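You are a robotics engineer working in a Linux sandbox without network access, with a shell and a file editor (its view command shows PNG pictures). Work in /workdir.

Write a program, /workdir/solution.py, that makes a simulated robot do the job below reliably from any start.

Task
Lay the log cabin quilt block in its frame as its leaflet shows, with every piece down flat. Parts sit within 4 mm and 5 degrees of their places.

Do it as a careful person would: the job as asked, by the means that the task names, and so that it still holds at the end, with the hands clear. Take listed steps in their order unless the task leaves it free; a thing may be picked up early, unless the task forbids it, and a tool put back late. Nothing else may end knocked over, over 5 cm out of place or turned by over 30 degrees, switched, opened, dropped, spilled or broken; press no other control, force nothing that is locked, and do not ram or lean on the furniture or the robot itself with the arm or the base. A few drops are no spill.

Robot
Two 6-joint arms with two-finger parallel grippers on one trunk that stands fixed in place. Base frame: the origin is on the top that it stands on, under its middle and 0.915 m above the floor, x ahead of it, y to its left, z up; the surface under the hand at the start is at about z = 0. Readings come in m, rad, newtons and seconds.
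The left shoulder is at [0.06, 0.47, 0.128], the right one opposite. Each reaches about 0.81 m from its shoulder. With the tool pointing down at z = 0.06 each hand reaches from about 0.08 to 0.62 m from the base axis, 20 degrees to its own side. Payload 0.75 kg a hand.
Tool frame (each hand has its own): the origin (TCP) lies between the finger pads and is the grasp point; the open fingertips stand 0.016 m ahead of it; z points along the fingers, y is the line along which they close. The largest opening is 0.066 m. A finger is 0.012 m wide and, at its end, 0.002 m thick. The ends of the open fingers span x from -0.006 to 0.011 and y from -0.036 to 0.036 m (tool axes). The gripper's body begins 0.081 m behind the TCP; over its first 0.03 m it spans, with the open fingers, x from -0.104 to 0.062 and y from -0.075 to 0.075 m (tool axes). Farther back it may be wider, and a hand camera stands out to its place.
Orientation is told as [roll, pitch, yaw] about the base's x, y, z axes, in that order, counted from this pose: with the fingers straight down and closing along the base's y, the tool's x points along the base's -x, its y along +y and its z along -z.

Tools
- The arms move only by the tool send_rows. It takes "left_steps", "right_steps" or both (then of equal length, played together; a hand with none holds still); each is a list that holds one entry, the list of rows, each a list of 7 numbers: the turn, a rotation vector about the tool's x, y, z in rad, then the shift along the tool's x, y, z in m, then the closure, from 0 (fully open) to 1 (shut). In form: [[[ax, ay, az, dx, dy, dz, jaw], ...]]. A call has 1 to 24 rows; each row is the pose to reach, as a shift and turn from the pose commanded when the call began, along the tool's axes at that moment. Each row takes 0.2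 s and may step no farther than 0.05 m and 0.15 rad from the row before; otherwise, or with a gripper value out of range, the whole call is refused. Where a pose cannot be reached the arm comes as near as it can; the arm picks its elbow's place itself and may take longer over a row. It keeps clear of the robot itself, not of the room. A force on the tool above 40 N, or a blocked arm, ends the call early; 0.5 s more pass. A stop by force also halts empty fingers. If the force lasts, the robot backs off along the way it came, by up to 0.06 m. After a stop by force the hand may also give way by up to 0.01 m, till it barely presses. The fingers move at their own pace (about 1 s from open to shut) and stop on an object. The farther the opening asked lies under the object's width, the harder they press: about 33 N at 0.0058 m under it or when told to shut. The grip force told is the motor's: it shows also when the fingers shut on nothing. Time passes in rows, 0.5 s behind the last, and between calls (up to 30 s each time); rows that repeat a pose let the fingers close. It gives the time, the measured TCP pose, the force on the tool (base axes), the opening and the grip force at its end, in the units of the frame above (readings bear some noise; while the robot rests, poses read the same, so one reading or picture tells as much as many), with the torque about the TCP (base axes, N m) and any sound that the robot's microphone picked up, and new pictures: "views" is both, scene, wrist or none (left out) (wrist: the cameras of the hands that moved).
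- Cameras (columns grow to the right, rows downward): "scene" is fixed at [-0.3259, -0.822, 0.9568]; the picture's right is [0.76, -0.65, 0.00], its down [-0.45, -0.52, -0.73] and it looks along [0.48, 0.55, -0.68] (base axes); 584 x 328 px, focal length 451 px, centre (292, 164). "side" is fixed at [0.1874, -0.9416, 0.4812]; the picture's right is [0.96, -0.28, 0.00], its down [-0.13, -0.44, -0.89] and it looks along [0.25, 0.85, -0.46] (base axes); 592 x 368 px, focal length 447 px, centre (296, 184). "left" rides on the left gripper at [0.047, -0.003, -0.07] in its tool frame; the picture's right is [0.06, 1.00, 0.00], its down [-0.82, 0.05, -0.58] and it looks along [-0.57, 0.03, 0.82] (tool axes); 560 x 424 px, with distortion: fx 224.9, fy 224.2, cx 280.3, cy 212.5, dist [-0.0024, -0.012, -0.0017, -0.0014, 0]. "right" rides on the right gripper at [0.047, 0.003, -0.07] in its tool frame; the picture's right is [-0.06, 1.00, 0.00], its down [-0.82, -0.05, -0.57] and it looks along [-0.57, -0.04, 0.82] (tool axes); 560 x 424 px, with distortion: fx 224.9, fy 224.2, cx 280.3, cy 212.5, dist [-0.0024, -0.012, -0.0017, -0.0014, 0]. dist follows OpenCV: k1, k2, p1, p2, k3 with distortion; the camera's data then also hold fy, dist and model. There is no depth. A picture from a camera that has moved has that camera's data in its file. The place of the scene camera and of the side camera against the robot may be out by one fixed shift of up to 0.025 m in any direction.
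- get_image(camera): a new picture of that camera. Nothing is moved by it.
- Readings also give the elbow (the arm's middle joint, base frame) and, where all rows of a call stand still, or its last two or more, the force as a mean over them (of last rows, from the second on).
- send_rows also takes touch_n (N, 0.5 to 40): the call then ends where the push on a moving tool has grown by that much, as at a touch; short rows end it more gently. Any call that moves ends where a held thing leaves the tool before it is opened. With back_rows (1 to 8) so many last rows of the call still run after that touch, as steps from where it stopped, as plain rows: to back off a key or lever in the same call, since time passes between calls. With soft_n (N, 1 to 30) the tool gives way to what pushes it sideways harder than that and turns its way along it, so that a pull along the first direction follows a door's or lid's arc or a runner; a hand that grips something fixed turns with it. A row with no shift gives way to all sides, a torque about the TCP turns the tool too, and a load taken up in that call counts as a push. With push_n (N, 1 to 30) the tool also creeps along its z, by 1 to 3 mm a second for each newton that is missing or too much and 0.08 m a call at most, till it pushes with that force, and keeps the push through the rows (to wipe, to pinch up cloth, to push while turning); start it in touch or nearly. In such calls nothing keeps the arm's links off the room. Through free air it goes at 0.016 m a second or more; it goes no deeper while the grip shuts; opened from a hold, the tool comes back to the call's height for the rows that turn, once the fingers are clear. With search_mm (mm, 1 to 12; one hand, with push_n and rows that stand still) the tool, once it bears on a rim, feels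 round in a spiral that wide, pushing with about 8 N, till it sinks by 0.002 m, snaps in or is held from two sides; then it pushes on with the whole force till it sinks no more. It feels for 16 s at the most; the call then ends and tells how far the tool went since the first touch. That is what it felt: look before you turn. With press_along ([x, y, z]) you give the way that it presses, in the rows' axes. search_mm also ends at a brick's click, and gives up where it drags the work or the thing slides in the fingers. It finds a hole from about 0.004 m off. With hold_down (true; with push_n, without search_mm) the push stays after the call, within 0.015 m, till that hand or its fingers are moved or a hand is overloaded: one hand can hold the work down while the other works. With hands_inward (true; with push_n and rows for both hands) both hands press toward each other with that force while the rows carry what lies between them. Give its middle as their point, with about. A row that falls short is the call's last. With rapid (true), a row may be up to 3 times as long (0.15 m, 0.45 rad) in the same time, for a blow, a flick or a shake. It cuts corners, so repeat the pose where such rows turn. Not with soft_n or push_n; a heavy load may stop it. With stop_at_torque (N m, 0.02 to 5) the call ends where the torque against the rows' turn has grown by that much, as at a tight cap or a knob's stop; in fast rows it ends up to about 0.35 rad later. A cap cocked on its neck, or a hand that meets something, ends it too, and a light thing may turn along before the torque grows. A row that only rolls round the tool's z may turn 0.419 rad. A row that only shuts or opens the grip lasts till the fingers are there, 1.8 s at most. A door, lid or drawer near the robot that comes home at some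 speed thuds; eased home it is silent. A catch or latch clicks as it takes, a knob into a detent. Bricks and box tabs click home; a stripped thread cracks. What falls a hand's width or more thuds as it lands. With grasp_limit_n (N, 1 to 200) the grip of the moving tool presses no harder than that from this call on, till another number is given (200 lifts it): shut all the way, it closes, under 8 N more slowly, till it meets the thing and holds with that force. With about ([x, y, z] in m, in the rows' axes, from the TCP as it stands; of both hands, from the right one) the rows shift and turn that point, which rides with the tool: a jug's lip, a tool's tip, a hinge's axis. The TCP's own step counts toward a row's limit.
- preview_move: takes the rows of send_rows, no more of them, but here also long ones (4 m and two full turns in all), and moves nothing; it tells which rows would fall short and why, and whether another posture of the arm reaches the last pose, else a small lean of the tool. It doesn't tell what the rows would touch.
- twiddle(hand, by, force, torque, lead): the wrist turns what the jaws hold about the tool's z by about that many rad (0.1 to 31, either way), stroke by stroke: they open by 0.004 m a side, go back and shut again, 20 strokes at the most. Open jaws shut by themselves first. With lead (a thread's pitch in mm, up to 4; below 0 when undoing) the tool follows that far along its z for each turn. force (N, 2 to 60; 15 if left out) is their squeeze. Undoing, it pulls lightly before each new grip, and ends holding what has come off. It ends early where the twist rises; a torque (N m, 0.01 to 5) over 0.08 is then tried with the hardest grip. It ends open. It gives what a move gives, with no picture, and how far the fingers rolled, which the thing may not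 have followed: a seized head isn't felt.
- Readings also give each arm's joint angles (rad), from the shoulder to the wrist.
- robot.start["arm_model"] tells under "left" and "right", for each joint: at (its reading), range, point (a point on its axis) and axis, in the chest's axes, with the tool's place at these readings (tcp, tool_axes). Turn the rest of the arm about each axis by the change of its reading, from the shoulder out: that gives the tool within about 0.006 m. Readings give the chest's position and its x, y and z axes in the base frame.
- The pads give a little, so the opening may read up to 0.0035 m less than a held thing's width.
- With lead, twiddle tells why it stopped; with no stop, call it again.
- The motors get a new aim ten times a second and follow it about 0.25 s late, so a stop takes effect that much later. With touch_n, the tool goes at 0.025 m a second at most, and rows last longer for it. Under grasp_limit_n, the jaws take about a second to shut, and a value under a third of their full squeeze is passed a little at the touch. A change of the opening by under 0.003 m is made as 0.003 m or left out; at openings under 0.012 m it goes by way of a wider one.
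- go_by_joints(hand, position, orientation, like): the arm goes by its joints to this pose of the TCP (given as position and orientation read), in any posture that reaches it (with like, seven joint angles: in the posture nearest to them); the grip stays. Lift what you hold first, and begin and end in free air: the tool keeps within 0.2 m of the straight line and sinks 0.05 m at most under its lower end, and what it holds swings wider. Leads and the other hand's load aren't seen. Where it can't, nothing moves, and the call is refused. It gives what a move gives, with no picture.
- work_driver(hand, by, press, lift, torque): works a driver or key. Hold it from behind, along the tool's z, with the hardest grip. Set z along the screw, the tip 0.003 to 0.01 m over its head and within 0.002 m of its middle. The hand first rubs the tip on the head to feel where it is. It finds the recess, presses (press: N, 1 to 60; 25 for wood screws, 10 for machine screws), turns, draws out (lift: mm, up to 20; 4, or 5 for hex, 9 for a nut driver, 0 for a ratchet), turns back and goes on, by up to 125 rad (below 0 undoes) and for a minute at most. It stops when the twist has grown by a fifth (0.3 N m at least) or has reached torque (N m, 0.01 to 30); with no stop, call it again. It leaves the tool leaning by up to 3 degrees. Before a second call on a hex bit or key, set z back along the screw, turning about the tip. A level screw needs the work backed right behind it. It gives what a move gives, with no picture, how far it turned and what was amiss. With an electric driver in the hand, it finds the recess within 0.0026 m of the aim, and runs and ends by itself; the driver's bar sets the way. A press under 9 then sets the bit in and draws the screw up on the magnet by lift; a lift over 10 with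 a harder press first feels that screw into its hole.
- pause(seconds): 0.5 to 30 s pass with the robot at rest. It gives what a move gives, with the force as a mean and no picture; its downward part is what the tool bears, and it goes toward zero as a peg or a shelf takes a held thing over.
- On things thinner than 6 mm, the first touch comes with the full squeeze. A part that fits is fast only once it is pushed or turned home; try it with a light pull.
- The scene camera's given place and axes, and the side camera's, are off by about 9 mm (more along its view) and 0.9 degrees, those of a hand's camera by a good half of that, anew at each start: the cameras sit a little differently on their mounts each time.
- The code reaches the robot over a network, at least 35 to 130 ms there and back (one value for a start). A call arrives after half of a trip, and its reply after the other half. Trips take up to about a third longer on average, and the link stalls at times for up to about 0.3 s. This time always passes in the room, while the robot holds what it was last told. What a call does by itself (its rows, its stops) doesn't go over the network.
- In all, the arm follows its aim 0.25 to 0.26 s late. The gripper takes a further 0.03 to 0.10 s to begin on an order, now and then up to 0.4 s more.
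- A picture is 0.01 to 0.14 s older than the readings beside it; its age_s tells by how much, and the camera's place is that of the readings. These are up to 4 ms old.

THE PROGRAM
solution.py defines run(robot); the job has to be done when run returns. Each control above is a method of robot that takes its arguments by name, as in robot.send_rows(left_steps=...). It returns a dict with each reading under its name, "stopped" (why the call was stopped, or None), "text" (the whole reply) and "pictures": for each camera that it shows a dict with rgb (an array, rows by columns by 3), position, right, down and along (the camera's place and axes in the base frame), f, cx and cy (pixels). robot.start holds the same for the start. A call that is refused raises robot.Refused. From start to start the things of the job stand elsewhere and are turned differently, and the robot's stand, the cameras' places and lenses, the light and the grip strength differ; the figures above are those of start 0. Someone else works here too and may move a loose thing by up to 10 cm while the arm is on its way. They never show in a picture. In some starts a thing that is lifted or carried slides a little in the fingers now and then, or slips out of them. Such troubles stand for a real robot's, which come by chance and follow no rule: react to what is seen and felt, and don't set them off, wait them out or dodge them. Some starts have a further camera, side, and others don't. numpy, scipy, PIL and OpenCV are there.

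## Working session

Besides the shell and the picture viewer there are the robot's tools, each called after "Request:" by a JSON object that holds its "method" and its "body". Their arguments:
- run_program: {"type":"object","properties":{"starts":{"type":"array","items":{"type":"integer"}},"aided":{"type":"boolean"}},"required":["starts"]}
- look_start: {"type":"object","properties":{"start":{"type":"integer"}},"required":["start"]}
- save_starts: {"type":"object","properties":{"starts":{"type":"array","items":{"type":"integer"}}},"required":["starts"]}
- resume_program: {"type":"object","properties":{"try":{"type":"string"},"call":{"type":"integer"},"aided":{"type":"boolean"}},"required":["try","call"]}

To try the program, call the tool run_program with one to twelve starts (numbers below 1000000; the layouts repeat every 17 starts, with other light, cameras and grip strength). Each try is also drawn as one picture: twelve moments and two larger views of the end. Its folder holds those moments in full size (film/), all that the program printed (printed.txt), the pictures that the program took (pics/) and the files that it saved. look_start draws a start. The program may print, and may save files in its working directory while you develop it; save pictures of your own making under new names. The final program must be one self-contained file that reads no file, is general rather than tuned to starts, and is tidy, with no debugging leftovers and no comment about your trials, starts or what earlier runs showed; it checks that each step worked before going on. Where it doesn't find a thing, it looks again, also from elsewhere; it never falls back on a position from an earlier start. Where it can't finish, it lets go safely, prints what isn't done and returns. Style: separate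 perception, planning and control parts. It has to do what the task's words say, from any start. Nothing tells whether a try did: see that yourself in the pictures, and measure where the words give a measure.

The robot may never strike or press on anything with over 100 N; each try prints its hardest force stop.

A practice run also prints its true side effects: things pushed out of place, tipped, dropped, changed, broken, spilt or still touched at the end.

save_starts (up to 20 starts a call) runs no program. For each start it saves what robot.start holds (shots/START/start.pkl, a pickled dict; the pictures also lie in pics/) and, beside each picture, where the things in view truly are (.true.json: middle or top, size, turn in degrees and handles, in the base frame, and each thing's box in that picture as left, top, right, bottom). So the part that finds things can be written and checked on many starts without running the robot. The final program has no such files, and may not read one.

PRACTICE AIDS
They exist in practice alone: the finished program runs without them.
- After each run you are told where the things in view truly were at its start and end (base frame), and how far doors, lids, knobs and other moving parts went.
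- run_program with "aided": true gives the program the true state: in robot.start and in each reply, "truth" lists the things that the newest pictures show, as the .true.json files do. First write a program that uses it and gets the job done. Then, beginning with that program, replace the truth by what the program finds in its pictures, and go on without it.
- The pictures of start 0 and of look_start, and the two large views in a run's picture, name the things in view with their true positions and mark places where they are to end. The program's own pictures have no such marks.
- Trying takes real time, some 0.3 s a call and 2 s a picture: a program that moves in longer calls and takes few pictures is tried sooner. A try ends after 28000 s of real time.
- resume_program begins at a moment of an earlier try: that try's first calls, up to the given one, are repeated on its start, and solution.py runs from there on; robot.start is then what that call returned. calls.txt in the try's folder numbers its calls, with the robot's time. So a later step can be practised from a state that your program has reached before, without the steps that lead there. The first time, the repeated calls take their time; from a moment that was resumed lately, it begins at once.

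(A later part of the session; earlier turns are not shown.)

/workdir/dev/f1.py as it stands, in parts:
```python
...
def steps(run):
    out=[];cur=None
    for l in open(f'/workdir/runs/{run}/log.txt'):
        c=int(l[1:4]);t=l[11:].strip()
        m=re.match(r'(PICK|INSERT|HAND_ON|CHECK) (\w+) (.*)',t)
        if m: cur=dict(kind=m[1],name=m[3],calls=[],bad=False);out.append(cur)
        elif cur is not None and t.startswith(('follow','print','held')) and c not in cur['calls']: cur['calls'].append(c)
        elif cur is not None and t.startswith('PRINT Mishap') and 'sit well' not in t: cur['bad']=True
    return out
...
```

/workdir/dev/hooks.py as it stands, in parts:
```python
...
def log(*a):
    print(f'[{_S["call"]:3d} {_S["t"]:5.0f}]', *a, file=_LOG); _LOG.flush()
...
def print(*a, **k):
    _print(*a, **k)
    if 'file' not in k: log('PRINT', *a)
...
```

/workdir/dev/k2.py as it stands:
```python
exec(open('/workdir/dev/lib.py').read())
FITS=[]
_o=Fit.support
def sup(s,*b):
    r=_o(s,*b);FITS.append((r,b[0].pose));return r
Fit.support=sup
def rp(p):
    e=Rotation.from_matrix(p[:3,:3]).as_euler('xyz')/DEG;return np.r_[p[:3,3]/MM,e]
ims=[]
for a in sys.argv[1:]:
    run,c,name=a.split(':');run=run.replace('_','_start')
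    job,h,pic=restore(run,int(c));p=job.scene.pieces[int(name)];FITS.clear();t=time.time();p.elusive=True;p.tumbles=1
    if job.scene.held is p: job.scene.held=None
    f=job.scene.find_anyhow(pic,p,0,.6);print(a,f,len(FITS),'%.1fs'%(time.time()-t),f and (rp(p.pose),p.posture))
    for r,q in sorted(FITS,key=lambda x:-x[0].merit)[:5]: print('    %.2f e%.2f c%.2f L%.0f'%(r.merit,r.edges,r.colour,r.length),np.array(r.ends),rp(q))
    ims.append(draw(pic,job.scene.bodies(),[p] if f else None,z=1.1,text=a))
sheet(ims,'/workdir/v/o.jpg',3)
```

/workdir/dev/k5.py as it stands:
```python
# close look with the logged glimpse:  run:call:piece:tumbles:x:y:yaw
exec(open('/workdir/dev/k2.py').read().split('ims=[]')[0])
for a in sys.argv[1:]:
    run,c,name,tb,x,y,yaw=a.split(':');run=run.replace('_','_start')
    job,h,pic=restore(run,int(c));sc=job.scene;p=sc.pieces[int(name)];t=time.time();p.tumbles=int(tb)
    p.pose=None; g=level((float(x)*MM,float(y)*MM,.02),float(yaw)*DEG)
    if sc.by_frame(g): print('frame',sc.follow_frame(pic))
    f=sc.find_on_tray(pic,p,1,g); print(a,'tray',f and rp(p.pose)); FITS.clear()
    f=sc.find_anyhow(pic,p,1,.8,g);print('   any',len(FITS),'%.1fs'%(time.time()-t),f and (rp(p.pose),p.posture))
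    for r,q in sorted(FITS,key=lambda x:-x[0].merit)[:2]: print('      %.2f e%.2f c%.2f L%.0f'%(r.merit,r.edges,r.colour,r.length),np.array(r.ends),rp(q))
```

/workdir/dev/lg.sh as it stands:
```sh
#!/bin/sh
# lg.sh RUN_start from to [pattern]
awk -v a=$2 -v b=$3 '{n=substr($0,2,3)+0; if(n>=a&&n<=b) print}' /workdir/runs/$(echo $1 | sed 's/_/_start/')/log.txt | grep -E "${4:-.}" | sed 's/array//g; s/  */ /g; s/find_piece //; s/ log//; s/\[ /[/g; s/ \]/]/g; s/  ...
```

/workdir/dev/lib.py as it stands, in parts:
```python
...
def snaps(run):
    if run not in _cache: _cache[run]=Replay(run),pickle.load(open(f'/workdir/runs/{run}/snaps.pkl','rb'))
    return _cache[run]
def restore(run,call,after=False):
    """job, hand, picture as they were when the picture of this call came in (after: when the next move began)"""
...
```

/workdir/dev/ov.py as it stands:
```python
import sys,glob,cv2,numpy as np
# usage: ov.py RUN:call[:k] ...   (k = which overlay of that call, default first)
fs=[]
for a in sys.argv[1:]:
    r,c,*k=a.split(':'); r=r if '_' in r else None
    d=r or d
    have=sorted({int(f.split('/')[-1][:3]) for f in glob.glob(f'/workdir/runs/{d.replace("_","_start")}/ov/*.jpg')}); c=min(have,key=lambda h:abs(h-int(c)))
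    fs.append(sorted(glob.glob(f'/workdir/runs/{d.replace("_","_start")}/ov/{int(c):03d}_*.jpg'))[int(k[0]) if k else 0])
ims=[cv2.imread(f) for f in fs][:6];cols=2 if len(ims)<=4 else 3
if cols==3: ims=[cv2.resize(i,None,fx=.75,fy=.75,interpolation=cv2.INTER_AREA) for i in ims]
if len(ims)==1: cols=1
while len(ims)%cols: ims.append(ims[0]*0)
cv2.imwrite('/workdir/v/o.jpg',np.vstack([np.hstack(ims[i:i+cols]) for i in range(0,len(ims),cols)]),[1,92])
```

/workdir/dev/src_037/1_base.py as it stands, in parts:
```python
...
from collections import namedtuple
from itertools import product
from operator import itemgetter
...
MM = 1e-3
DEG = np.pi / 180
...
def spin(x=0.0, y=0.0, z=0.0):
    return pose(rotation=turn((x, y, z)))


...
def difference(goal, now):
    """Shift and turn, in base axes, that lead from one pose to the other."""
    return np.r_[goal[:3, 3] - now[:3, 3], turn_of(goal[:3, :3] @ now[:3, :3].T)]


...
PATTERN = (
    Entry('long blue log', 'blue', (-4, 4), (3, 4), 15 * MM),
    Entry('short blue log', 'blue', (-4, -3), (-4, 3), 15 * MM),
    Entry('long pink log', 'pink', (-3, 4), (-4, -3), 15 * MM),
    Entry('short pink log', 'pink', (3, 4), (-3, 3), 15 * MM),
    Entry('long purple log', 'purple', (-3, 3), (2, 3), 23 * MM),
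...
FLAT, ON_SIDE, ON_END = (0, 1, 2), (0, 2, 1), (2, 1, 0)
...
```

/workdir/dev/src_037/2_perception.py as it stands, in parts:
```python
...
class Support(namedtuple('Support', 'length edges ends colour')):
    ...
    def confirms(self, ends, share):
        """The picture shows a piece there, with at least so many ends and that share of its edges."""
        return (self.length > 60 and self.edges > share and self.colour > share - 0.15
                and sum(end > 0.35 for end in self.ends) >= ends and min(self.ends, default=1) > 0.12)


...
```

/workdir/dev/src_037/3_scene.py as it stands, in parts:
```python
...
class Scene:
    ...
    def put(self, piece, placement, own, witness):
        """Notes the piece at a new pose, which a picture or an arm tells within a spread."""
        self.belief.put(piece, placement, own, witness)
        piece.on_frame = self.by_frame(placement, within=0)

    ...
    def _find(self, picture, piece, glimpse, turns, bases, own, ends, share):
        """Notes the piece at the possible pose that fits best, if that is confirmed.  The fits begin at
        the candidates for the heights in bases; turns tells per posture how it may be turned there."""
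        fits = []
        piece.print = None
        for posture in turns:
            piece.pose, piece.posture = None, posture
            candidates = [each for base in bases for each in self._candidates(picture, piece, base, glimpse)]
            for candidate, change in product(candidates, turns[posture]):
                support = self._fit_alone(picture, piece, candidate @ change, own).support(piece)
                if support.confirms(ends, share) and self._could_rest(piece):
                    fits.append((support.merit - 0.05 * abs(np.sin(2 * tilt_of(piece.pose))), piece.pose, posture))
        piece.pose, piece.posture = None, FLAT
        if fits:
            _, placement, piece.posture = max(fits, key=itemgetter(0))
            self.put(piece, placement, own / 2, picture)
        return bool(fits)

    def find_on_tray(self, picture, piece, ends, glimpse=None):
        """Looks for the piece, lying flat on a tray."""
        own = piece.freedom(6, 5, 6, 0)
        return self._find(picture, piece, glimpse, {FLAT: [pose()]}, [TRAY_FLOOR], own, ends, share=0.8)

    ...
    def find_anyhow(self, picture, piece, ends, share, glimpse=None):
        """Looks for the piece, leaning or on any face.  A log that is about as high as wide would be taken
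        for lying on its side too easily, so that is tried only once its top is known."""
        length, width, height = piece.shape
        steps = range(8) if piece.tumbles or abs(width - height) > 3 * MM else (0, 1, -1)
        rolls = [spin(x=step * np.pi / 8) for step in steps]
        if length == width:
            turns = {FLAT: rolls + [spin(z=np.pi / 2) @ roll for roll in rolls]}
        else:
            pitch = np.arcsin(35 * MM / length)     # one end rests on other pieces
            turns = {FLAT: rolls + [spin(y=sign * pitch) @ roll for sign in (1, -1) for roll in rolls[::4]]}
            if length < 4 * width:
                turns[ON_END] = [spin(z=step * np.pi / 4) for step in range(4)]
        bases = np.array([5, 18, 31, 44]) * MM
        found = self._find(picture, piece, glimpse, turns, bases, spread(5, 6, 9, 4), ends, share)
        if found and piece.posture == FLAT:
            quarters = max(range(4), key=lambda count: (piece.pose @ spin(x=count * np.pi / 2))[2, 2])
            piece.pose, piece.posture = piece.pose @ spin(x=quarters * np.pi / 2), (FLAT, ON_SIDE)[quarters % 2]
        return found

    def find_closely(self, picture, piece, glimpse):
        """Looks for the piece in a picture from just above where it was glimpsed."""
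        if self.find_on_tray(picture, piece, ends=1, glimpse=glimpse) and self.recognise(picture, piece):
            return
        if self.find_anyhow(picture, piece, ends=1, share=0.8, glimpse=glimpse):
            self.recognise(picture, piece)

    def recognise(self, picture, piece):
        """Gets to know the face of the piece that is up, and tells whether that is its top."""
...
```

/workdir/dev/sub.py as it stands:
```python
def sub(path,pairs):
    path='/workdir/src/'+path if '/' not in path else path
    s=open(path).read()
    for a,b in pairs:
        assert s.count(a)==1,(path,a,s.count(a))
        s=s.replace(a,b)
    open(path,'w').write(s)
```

View /workdir/v/o.jpg

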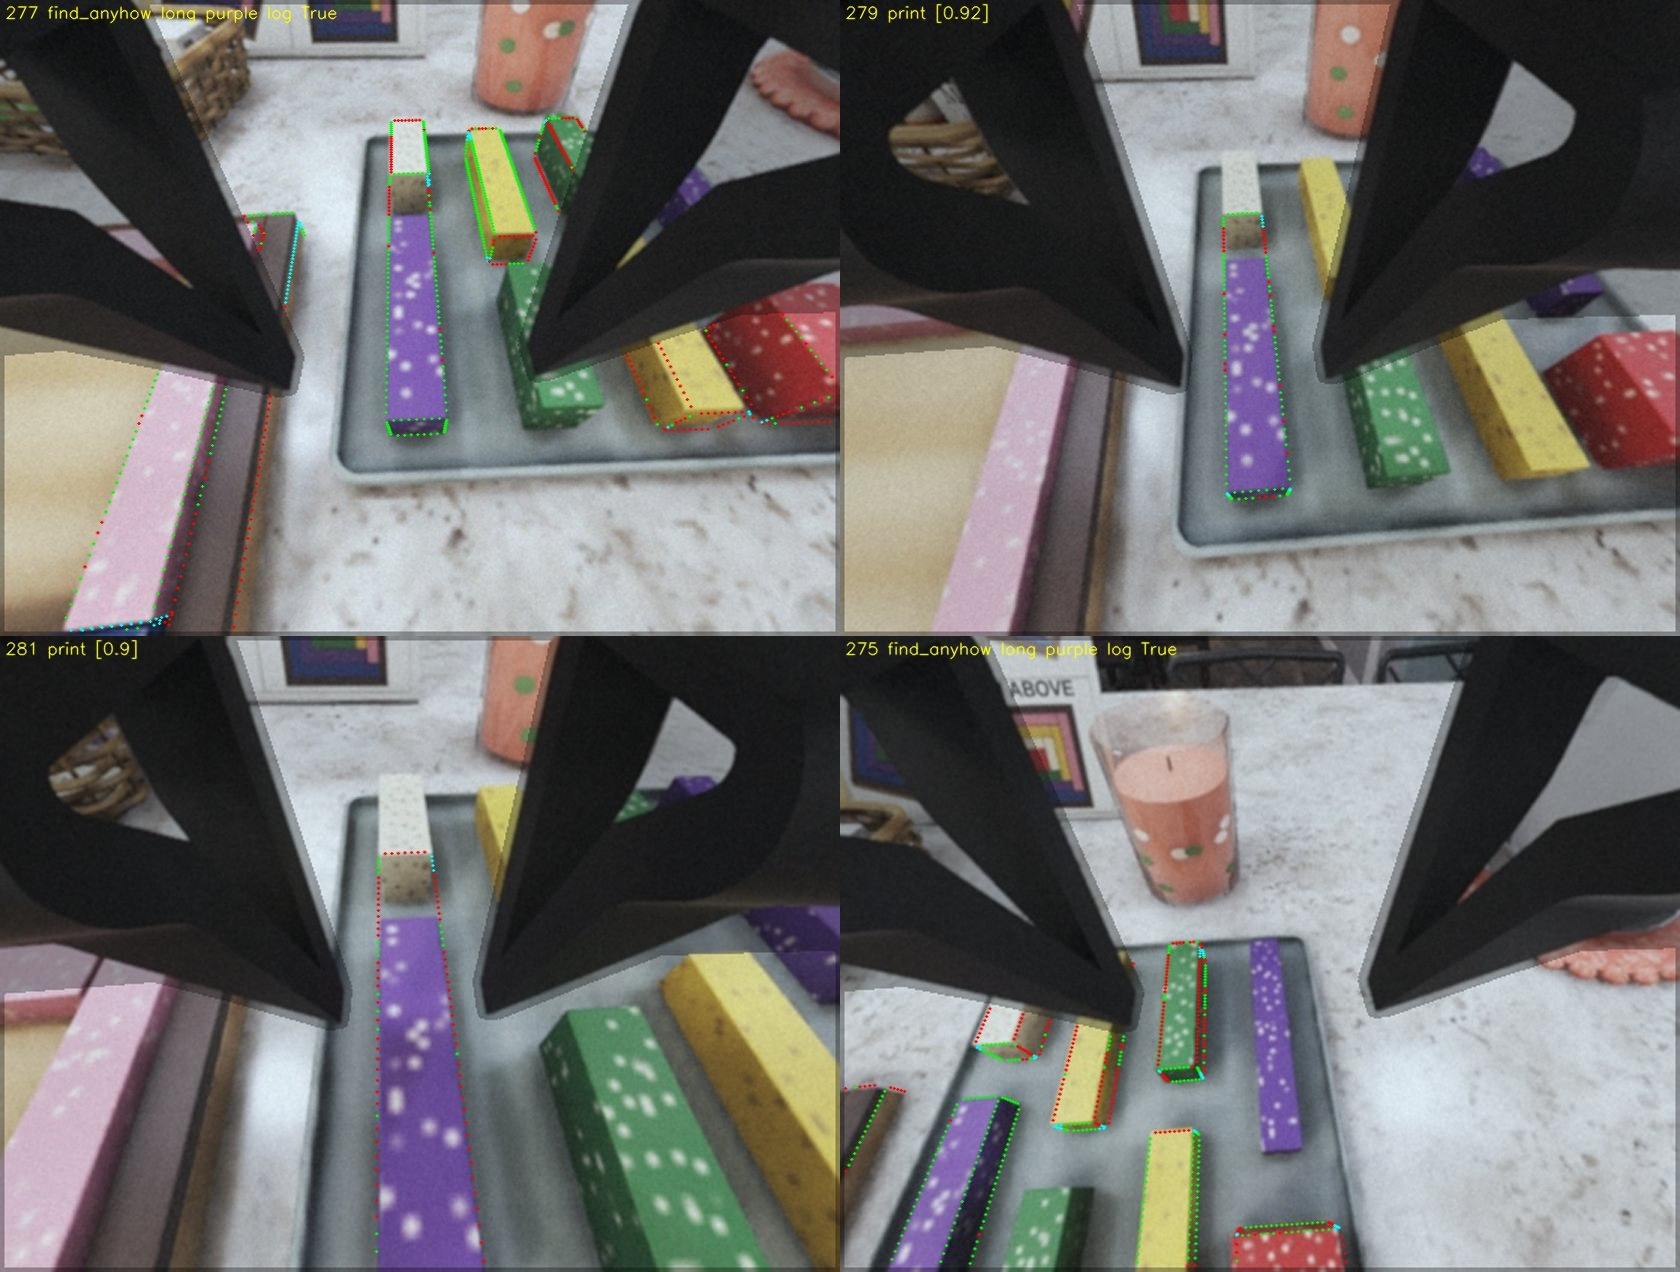

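```bash
cd /workdir; export OMP_NUM_THREADS=1; cat dev/snap.py; while pgrep -f snap.py >/dev/null; do sleep 5; done; cat /tmp/snap_*.txt; ls runs/037_start{202,209,82}/snaps.pkl
```

```text
# replays runs with their own solution.py and saves the state at each picture
exec(open('/workdir/dev/lib.py').read())
import tempfile,io,contextlib
for run in sys.argv[1:]:
    rb=Replay(run); os.chdir(tempfile.mkdtemp()); G={}
    exec(compile(open(f'/workdir/runs/{run}/solution.py').read(),'solution.py','exec'),G); G['_save']=lambda *a,**k:None
    out={}; S={}
    def state(job,hand):
        sc=job.scene; idx=lambda r:-1 if r is rb.start else next(i for i,(n,x) in enumerate(rb.replies) if x is r)
        return dict(hands=[(h.arm.calibration.estimate.copy(),h.camera.mount,h.camera.white,idx(h.arm.reply)) for h in job.hands],
            bodies=[(b.pose,b.on_frame,getattr(b,'laid',0)) for b in [sc.frame]+sc.pieces],cov=sc.belief.covariance.copy(),hand=job.hands.index(hand),
            held=sc.held and sc.pieces.index(sc.held),holder=job.holder and job.hands.index(job.holder),grip=job.grip)
    def wrap_(cls,name,f):
        old=getattr(cls,name); setattr(cls,name,lambda *a,**k:f(old,*a,**k))
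    def flush():
        if S.get('open'): out[S['open'],True]=state(S['job'],S['hand']); S['open']=None
    def picture(old,job,hand,*a,**k): flush(); S.update(job=job,hand=hand); return old(job,hand,*a,**k)
    def enter(old,sc,pic): old(sc,pic); out[rb.n,False]=state(S['job'],S['hand']); S['open']=rb.n
    def call(old,*a,**k): flush(); return old(*a,**k)
    wrap_(G['Job'],'picture',picture); wrap_(G['Scene'],'enter',enter); wrap_(G['Arm'],'_call',call)
    try:
        with contextlib.redirect_stdout(io.StringIO()): G['_run'](rb)
    except KeyboardInterrupt as e: print(e)
    print(run,rb.n,len(rb.replies),len(out)); pickle.dump(out,open(f'/workdir/runs/{run}/snaps.pkl','wb'))
037_start202 467 467 260
037_start209 580 580 350
037_start82 547 547 334
runs/037_start202/snaps.pkl
runs/037_start209/snaps.pkl
runs/037_start82/snaps.pkl
```

```bash
cd /workdir; export OMP_NUM_THREADS=1
(python3 dev/snap.py 037_start200 037_start201 037_start203 037_start204 037_start205 > /tmp/snap_a.txt 2>&1; python3 dev/snap.py  037_start206 037_start207 037_start208 037_start210 >> /tmp/snap_a.txt 2>&1 ) &
cat > dev/k10.py <<'E'
# twin test: at each hover picture over a piece, does its twin fit there with two ends?
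exec(open('/workdir/dev/k2.py').read().split('ims=[]')[0])
import re
names=[e.name.replace(' log','') for e in PATTERN]
for run in sys.argv[1:]:
    run=run.replace('_','_start'); lines=open(f'/workdir/runs/{run}/log.txt').read().split('\n'); rb,ss=snaps(run)
    calls=sorted(c for c,a in ss if a); n=0
    for l in lines:
        m=re.match(r'\[\s*(\d+) .*\] PICK (\w+) (.*)',l)
        if not m or 'hearth' in l: continue
        i=names.index(m[3].replace(' log','').strip()); c=next((c for c in calls if c>int(m[1])),None)
        if c is None: continue
        job,h,pic=restore(run,c,True); sc=job.scene; p=sc.pieces[i]; twin=sc.pieces[i^1]
        if p.pose is None or sc.held: continue
        g=p.pose; p.pose=None; twin.pose=None; FITS.clear(); n+=1
        f=sc.find_on_tray(pic,twin,2,g)
        if f:
            r=max((r for r,q in FITS if r.confirms(2,.8)),key=lambda r:r.merit); print(run,c,p.name,'TWIN FITS',rp(twin.pose),rp(g),'%.2f e%.2f c%.2f'%(r.merit,r.edges,r.colour),np.array(r.ends))
    print(run,n,flush=True)
E
python3 dev/k10.py 037_202 037_209 037_82; python3 dev/k2.py 037_202:275:4;  python3 dev/k5.py 037_202:277:4:3:280:-259:1 037_202:277:5:0:280:-259:1
```

```text
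037_start202 77 short blue log TWIN FITS [ 194.867 -106.43    24.831    0.       0.      84.855] [ 193.719 -119.27    26.201   -0.65     2.397   84.751] 1.32 e0.83 c0.95 [1. 1.]
037_start202 102 long pink log TWIN FITS [284.287 259.896  12.29    0.      0.      1.686] [255.997 199.08   12.013   0.      0.      1.565] 1.44 e0.94 c1.00 [1. 1.]
037_start202 279 long purple log TWIN FITS [ 293.37  -260.467   15.17     0.       0.       0.03 ] [ 304.745 -260.581   26.756   -0.633   -1.614   -0.045] 1.43 e0.93 c0.99 [1. 1.]
037_start202 16
037_start209 21 long blue log TWIN FITS [217.774 284.151  13.895   0.      0.      3.491] [230.296 284.975  13.312   0.      0.      3.551] 1.41 e0.97 c1.00 [0.41 1.  ]
037_start209 40 long blue log TWIN FITS [225.741  95.395  11.541   0.      0.     -2.16 ] [215.586 140.089  16.699 -43.948  -0.918   2.879] 1.38 e0.93 c0.99 [0.5 1. ]
037_start209 53 long blue log TWIN FITS [225.67   95.383  11.809   0.      0.     -2.182] [216.059 138.972  11.612  -0.364  -0.711   2.559] 1.39 e0.94 c0.99 [0.5 1. ]
037_start209 139 long pink log TWIN FITS [273.212 232.285  12.597   0.      0.      3.592] [247.321 174.939  12.416   0.      0.      1.46 ] 1.42 e0.92 c1.00 [1. 1.]
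037_start209 23
037_start82 21 long blue log TWIN FITS [242.052 302.137  12.814   0.      0.     -9.899] [254.423 299.931  12.294   0.      0.     -9.947] 1.40 e0.95 c1.00 [0.464 1.   ]
037_start82 69 short blue log TWIN FITS [265.91  -16.279  21.115   0.      0.    -10.672] [251.873 -64.606  22.172  -0.129  -0.314 -18.076] 1.39 e0.95 c1.00 [0.375 1.   ]
037_start82 96 long pink log TWIN FITS [285.028 233.012  12.523   0.      0.    -10.513] [244.836 179.137  12.486   0.      0.    -10.306] 1.37 e0.88 c0.99 [1. 1.]
037_start82 22
037_202:275:4 True 84 6.3s (array([ 280.125, -259.549,   14.064,    0.423,    1.953,    1.284]), (0, 1, 2))
    1.37 e0.98 c0.97 L381 [1.] [ 280.125 -259.549   14.064    0.423    1.953    1.284]
    1.36 e0.97 c0.97 L381 [1.] [ 280.1   -259.277   13.704    0.646    1.406    0.825]
    1.36 e0.97 c0.97 L382 [1.] [ 280.078 -259.244   13.62     0.438    1.106    0.712]
    1.36 e0.97 c0.97 L382 [1.] [ 280.02  -258.972   13.223    0.382    0.226    0.102]
    1.35 e0.85 c1.00 L449 [1. 1.] [ 391.066 -445.07    10.883    1.676   -7.633    0.151]
037_202:277:4:3:280:-259:1 tray False
   any 108 8.2s (array([ 303.827, -260.653,   25.039,   -0.857,   -2.511,   -0.123]), (0, 2, 1))
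      1.25 e0.90 c0.84 L425 [1.] [ 303.827 -260.653   25.039   89.143   -2.511   -0.123]
      1.24 e0.89 c0.84 L425 [1.] [ 303.876 -260.553   24.992   89.728   -2.525   -0.079]
037_202:277:5:0:280:-259:1 tray [ 293.337 -260.504   15.372    0.       0.      -0.024]
   any 40 3.6s (array([ 293.792, -260.411,   14.549,    0.43 ,   -0.651,    0.037]), (0, 1, 2))
      1.48 e0.98 c1.00 L372 [1. 1.] [ 294.012 -260.469   14.111    0.101   -0.835   -0.012]
      1.48 e0.98 c1.00 L372 [1. 1.] [ 294.095 -260.548   14.009   -0.305   -0.95    -0.07 ]
```

```bash
cd /workdir; export OMP_NUM_THREADS=1
python3 dev/k5.py 037_209:540:12:1:256:-71:1.5 037_209:544:12:1:257:-64:-95 037_209:548:12:1:263:-68:-90 037_209:552:12:1:260:-68:4.6 037_209:558:12:1:255:-83:17; cat /tmp/snap_a.txt
```

```text
frame True
037_209:540:12:1:256:-71:1.5 tray False
   any 144 8.8s False
      1.14 e0.66 c0.98 L403 [0.975 0.938] [257.167 -74.224  62.432  49.86  -16.78    4.321]
      1.14 e0.70 c0.91 L375 [0.749 0.908] [260.959 -72.261  72.095  65.766   1.314  91.937]
frame True
037_209:544:12:1:257:-64:-95 tray False
   any 128 8.3s False
      1.18 e0.74 c0.88 L439 [1.    0.742] [255.344 -70.785  65.607 120.913 -19.829   2.055]
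      1.17 e0.67 c0.99 L427 [0.971 0.985] [257.418 -74.007  61.329  46.042 -19.498   4.058]
frame True
037_209:548:12:1:263:-68:-90 tray False
   any 144 8.8s False
      1.17 e0.73 c1.00 L362 [0.436 0.995] [264.681 -67.155  36.085   4.087  -6.217 -84.606]
      1.12 e0.69 c0.99 L459 [0.87 0.5 ] [258.483 -73.473  59.109  39.246 -16.385   3.798]
frame True
037_209:552:12:1:260:-68:4.6 tray False
   any 144 9.1s False
      1.16 e0.68 c0.99 L486 [0.968 0.933] [257.691 -74.111  60.843  44.574 -22.205   3.189]
      1.12 e0.70 c0.99 L317 [0.975 0.25 ] [266.369 -66.551  39.578 161.76    3.085  93.347]
frame True
037_209:558:12:1:255:-83:17 tray False
   any 128 8.0s False
      1.11 e0.70 c1.00 L186 [0.25  0.824] [261.687 -80.961  37.392 144.224   3.066  90.639]
      1.11 e0.66 c0.98 L297 [1.    0.555] [260.965 -80.734  40.056 100.22    0.325   0.445]
```

```bash
cd /workdir; export OMP_NUM_THREADS=1
python3 - <<'E'
exec(open('/workdir/dev/sub.py').read())
sub('3_scene.py',[
("""        if length == width:
            turns = {FLAT: rolls + [spin(z=np.pi / 2) @ roll for roll in rolls]}
""","""        if length == width:                         # it may stand on a corner in its seat
            turns = {FLAT: [spin(z=yaw * DEG) @ spin(y=pitch * DEG) @ roll
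                            for yaw, pitch, roll in product((0, 90), (0, 25, -25), rolls)]}
"""),
("""        \"\"\"Notes the piece at the possible pose that fits best, if that is confirmed.  The fits begin at
        the candidates for the heights in bases; turns tells per posture how it may be turned there.\"\"\"
""","""        \"\"\"Notes the piece at the best confirmed pose and gives its merit, 0 if there is none.  The fits begin
        at the candidates for the heights in bases; turns tells per posture how it may be turned there.\"\"\"
"""),
("""        piece.pose, piece.posture = None, FLAT
        if fits:
            _, placement, piece.posture = max(fits, key=itemgetter(0))
            self.put(piece, placement, own / 2, picture)
        return bool(fits)
""","""        merit, piece.pose, piece.posture = max(fits, key=itemgetter(0), default=(0, None, FLAT))
        if fits:
            self.put(piece, piece.pose, own / 2, picture)
        return merit
"""),
("""    def find_closely(self, picture, piece, glimpse):
        \"\"\"Looks for the piece in a picture from just above where it was glimpsed.\"\"\"
        if self.find_on_tray(picture, piece, ends=1, glimpse=glimpse) and self.recognise(picture, piece):
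            return
        if self.find_anyhow(picture, piece, ends=1, share=0.8, glimpse=glimpse):
            self.recognise(picture, piece)
""","""    def _mistaken(self, picture, piece, merit):
        \"\"\"Whether a missing piece of the same colour fits clearly better where this one was found.\"\"\"
        placement, piece.pose = piece.pose, None
        for twin in self.pieces:
            if twin.colour == piece.colour and twin.pose is None and twin is not piece:
                if (self.find_on_tray(picture, twin, ends=2, glimpse=placement) > merit + 0.08
                        and norm(difference(twin.pose, placement)[:2]) < 20 * MM):
                    return True
                twin.pose = None
        piece.pose = placement
        return False

    def find_closely(self, picture, piece, glimpse):
        \"\"\"Looks for the piece in a picture from just above where it was glimpsed.\"\"\"
        for find in (self.find_on_tray, partial(self.find_anyhow, share=0.8)):
            merit = find(picture, piece, ends=1, glimpse=glimpse)
            if merit and (self._mistaken(picture, piece, merit) or self.recognise(picture, piece)):
                return
"""),
])
sub('1_base.py',[("from itertools import product","from functools import partial\nfrom itertools import product")])
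E
python3 dev/k5.py 037_209:540:12:1:256:-71:1.5 037_209:544:12:1:257:-64:-95 037_209:548:12:1:263:-68:-90 037_209:552:12:1:260:-68:4.6 037_209:558:12:1:255:-83:17; cat /tmp/snap_a.txt
```

```text
frame True
037_209:540:12:1:256:-71:1.5 tray 0
   any 432 20.7s (array([257.943, -73.662,  60.263,  39.656, -29.663,   2.228]), (0, 1, 2))
      1.41 e0.93 c0.98 L488 [1.    0.917] [257.943 -73.662  60.263  39.656 -29.663   2.228]
      1.40 e0.91 c0.99 L485 [0.938 0.998] [257.897 -73.648  60.456 143.531 -33.6   114.339]
frame True
037_209:544:12:1:257:-64:-95 tray 0
   any 384 18.3s (array([257.922, -73.632,  60.638,  39.333, -29.452,   2.443]), (0, 1, 2))
      1.39 e0.91 c0.98 L515 [1.    0.925] [257.922 -73.632  60.638  39.333 -29.452   2.443]
      1.39 e0.90 c0.99 L514 [0.937 0.999] [257.942 -73.641  60.53  143.765 -33.476 114.302]
frame True
037_209:548:12:1:263:-68:-90 tray 0
   any 432 20.0s (array([257.847, -73.692,  60.442,  39.097, -29.876,   2.597]), (0, 1, 2))
      1.37 e0.89 c0.98 L563 [1.   0.85] [257.847 -73.692  60.442  39.097 -29.876   2.597]
      1.37 e0.89 c0.98 L563 [1.   0.85] [257.852 -73.689  60.443  39.097 -29.878   2.593]
frame True
037_209:552:12:1:260:-68:4.6 tray 0
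   any 432 19.4s (array([257.883, -73.629,  60.849, -36.384, -33.227, 114.413]), (0, 1, 2))
      1.39 e0.91 c0.99 L581 [0.93  0.873] [257.883 -73.629  60.849 143.616 -33.227 114.413]
      1.38 e0.90 c0.99 L580 [0.993 0.872] [257.882 -73.63   60.634 143.429 -33.088 114.538]
frame True
037_209:558:12:1:255:-83:17 tray 0
   any 384 18.9s (array([257.892, -73.182,  59.969,  38.652, -29.974,   2.777]), (0, 1, 2))
      1.36 e0.87 c0.99 L467 [0.996 0.986] [257.892 -73.182  59.969  38.652 -29.974   2.777]
      1.35 e0.86 c0.99 L466 [0.997 0.986] [257.933 -73.186  59.8    38.873 -29.963   2.744]
```

```bash
cd /workdir; export OMP_NUM_THREADS=1
cat > dev/k10.py <<'E'
exec(open('/workdir/dev/k2.py').read().split('ims=[]')[0])
import re
names=[e.name.replace(' log','') for e in PATTERN]
for run in sys.argv[1:]:
    run=run.replace('_','_start'); lines=open(f'/workdir/runs/{run}/log.txt').read().split('\n'); rb,ss=snaps(run)
    calls=sorted(c for c,a in ss if a); n=0; margins=[]
    for l in lines:
        m=re.match(r'\[\s*(\d+) .*\] PICK (\w+) (long.*)',l)
        if not m: continue
        i=names.index(m[3].replace(' log','').strip()); c=next((c for c in calls if c>int(m[1])),None)
        if c is None: continue
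        job,h,pic=restore(run,c,True); sc=job.scene; p=sc.pieces[i]; twin=sc.pieces[i^1]
        if p.pose is None or sc.held: continue
        g=p.pose; p.pose=None; twin.pose=None; n+=1
        r=sc.find_on_tray(pic,twin,2,g)
        if not r or norm(difference(twin.pose,g)[:2])>.025: continue
        twin.pose=None; p.tumbles=1
        m1=sc.find_on_tray(pic,p,1,g) or sc.find_anyhow(pic,p,1,.8,g)
        print(run,c,p.name,'twin %.2f own %.2f'%(r,m1),m1 and sc._mistaken(pic,p,m1),flush=True)
    print(run,n,flush=True)
E
while pgrep -f snap.py >/dev/null; do sleep 5; done; cat /tmp/snap_a.txt
```

```text
Still running in the background as job /tmp/bash_jobs.1000/78c2b4d6b121 (pid 3499).
```

```bash
cd /workdir; cat /tmp/snap_a.txt; ls runs/037*/snaps.pkl; ps aux | grep -c "snap.py"; ps aux | grep snap.py | head
```

```text
037_start200 477 477 290
037_start201 612 612 362
037_start203 452 452 282
037_start204 455 455 276
037_start205 620 620 354
runs/037_start200/snaps.pkl
runs/037_start201/snaps.pkl
runs/037_start202/snaps.pkl
runs/037_start203/snaps.pkl
runs/037_start204/snaps.pkl
runs/037_start205/snaps.pkl
runs/037_start206/snaps.pkl
runs/037_start207/snaps.pkl
runs/037_start209/snaps.pkl
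runs/037_start82/snaps.pkl
2
agent     4322  0.0  0.0   4320  2676 ?        S    09:54   0:00 grep snap.py
```

```bash
cd /workdir; export OMP_NUM_THREADS=1; python3 dev/k10.py 037_202 037_209 037_82 037_200 037_201 037_203 037_204 037_205 037_206 037_207; W=170 dev/lg.sh 037_207 0 999 "frame is not" 
```

```text
037_start202 279 long purple log twin 1.43 own 1.21 True
037_start202 11
037_start209 21 long blue log twin 1.41 own 1.46 False
037_start209 9
037_start82 21 long blue log twin 1.40 own 1.46 False
037_start82 9
037_start200 21 long blue log twin 1.38 own 1.41 False
037_start200 8
037_start201 12
037_start203 8
037_start204 8
037_start205 21 long blue log twin 1.39 own 1.45 False
037_start205 13
037_start206 502 long green log twin 1.26 own 1.40 False
037_start206 19
037_start207 9
[29 56] PRINT Mishap: the frame is not where it was.
```

```bash
cd /workdir; W=170 dev/lg.sh 037_207 0 45 "" | grep -v find_on_tray; python3 dev/ov.py 037_207:29:0 :29:-1 :31:-1 :16:0
```

```text
[2 2] SURVEY right
[3 5] move l [200. 220. 300.] 0 miss [1.1 -0.8 1.2 0.1 0. 0.] calls 1 op 65.9
[4 8] move r [190. -50. 250.] 0 miss [-1.6 -0.7 -0.9 -0.1 0.1 0.1] calls 1 op 24.8
[7 10] mount right True [6.4 -0.1 -3.9 -0.2 0.1 0.5]
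[8 13] move r [190. -50. 250.] 0 miss [1. -0.3 -1.1 -0.2 0.1 0.1] calls 1 op 65.9
[9 13] follow frame True L991 e0.99 c0.99 ends[1.0, 1.0] rel [0.7 -10.4 -3.1 2.2 -0.2 0.8] chi 2.2 at [297.7 -135.8 0.] -1.7
[9 13] find_frame True ['L991 e0.99 c0.99 ends[1.0, 1.0]'] (([297.7, -135.8]), np.float64(-1.7))
[10 17] move r [240. -370. 300.] 0 miss [0.1 1.3 -0.6 0.2 -0.1 0.1] calls 1 op 65.9
[11 17] SURVEY left
[12 27] move l [190. 50. 250.] 0 miss [-2.2 1.4 1.3 -0. -0. -0.] calls 1 op 24.8
[15 28] mount left True [-0.4 -3.3 6.9 -0.1 0.4 -0.8]
[16 31] move l [190. 50. 250.] 0 miss [-0.1 0.9 1.9 -0.2 -0.1 -0.] calls 1 op 65.9
[17 31] follow frame True L956 e1.00 c0.96 ends[1.0, 1.0] rel [2.4 -0.9 0.2 0.1 2. 1.2] chi 1.2 at [300.2 -117.9 0.] 5.0
[17 31] find_frame True ['L956 e1.00 c0.96 ends[1.0, 1.0]'] (([300.2, -117.9]), np.float64(5.0))
[18 34] move l [200. 220. 300.] 0 miss [-0.8 -0.8 -0.1 0. -0.1 -0.1] calls 1 op 65.9
[19 34] PICK left long blue
[20 42] move l [162.5 291.3 88.] 14 miss [0.7 0.6 -0.8 0.2 0.1 0.3] calls 1 op 41.1
[21 42] follow long blue True L513 e0.97 c1.00 ends[0.75, 1.0] rel [-5.5 -1.8 -0.5 0. -0. 0.3] chi 1.2 at [241.2 311. 12.1] 12.4
[22 44] move l [241.2 311. 45.6] 12 miss [1.9 0.4 2.4 -0.2 -0.2 -0.] calls 1 op 41.1
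[23 44] print long blue top [0.98] [-0.4 -3.5 -0.3 0.1 -0. -0.1]
[23 44] REACH_DOWN left long blue
[24 46] move l [241.5 307.5 39.3] 12 miss [0.4 0. -0.3 0. -0.1 0.] calls 1 op 41.1
[25 48] move l [241.6 307.5 26.3] 12 miss [0.5 -0.4 0.4 -0.1 0. -0.2] calls 1 op 41.1
[27 52] move l [242.6 307.2 85.] 12 miss [0.6 -0.8 -0.7 0.1 0.2 -0.2] calls 1 op 23.3
[27 52] INSERT left long blue
[28 56] move l [231. -39.6 88.4] 4 miss [1. 1.3 -0.1 0.2 0. 0.2] calls 1 op 23.3
[29 56] held [0.97] [-1.5 0. 8.4 0. 0.1 -0.] 
[29 56] follow frame False L626 e0.35 c0.65 ends[1.0, 0.25] rel [3. 0.6 1.1 0. 0.1 0.] chi 1.1 at [295.3 -120.4 0.] 2.8
[29 56] follow frame False L523 e0.57 c0.95 ends[1.0, 1.0] rel [6.1 1.2 -1.2 -0.1 0. -0.5] chi 1.3 at [294. -121.5 0.] 3.9
[29 56] PRINT Mishap: the frame is not where it was.
[30 59] move l [190. 50. 250.] 0 miss [1.1 0.3 -2.1 0.1 0.2 -0.] calls 1 op 23.3
[31 59] held [0.96] [-1.5 -0. 8.4 -0. 0.3 -0.1] 
[31 59] follow frame True L813 e0.99 c0.96 ends[1.0, 1.0] rel [-5.3 -0.2 -0.1 0.2 0.1 1.1] chi 1.1 at [298.7 -119.7 0.] 3.9
[31 59] find_frame True ['L813 e0.99 c0.96 ends[1.0, 1.0]'] (([298.7, -119.7]), np.float64(3.9))
[31 59] INSERT left long blue
[32 63] move l [231.7 -39.8 88.6] 4 miss [-0.5 1.5 1.2 -0.1 0. 0.2] calls 1 op 23.3
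[33 63] held [0.97] [-1.5 0. 5.5 0.1 -0.1 -0.1] SLID 2.9
[33 63] follow frame True L529 e0.90 c0.97 ends[1.0, 1.0] rel [6. 1.8 -1.1 -0.2 0. -0.] chi 2.4 at [292.9 -123.6 0.] 1.7
[36 69] move l [289.2 -39.4 57.4] 2 miss [0.4 0.2 -1.3 0.3 -0.1 0.1] calls 3 op 23.3
[37 69] held [0.97] [-1.5 0. 5.4 0.2 -0. -0.1] 
[37 69] follow frame True L229 e0.95 c0.95 ends[0.55] rel [-0.1 0.6 -0.2 -0. -0.1 0.1] chi 0.8 at [293. -124. 0.] 1.4
[38 73] move l [294.7 -39.7 43.6] 1 miss [-2.2 0.3 -3.3 0.3 0.3 -0.2] calls 1 op 23.3
[39 73] held [0.97] [-1.5 0. 5.6 -0. -0.4 -0.2] 
[39 73] follow frame True L220 e0.91 c0.90 ends[0.28] rel [0.2 0.2 0. -0. 0. -0.] chi 0.3 at [292.8 -124.2 0.] 1.4
[39 73] MISFIT along 0.2 outward [-3.8 -2.9] up [-0.9 -1.2]
[40 75] move l [294.6 -39.9 42.4] 2 miss [-1.9 1.3 -1.8 0.2 0.3 -0.] calls 1 op 23.3
[40 75] PUSH_OUT left long blue
[40 75] LET_GO
[43 77] held [0.97] [-2.7 -0. 5.2 -0. -0.8 -0.1] SLID 1.1
[43 77] follow frame True L235 e0.88 c0.89 ends[0.38] rel [-0.4 -0.4 -0. -0. 0. 0.] chi 0.7 at [293.2 -123.9 0.] 1.4
[43 77] MISFIT along 0.1 outward [-2.7 -2.3] up [-0.8 -0.9]
[44 79] move l [293.9 -34. 41.7] 2 miss [-0.2 -1. -1. -0.1 0.1 -0.2] calls 1 op 23.3
[45 79] held [0.97] [-2.7 -0. 5.3 -0.1 -1.1 -0.1] 
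[45 79] follow frame True L233 e0.89 c0.90 ends[0.36] rel [-0.1 -0.4 -0. 0. 0. 0.] chi 0.5 at [293.2 -123.5 0.] 1.4
[45 79] MISFIT along -0.4 outward [-0.1 0.3] up [-0.5 -1.2]
[45 79] LET_GO
```

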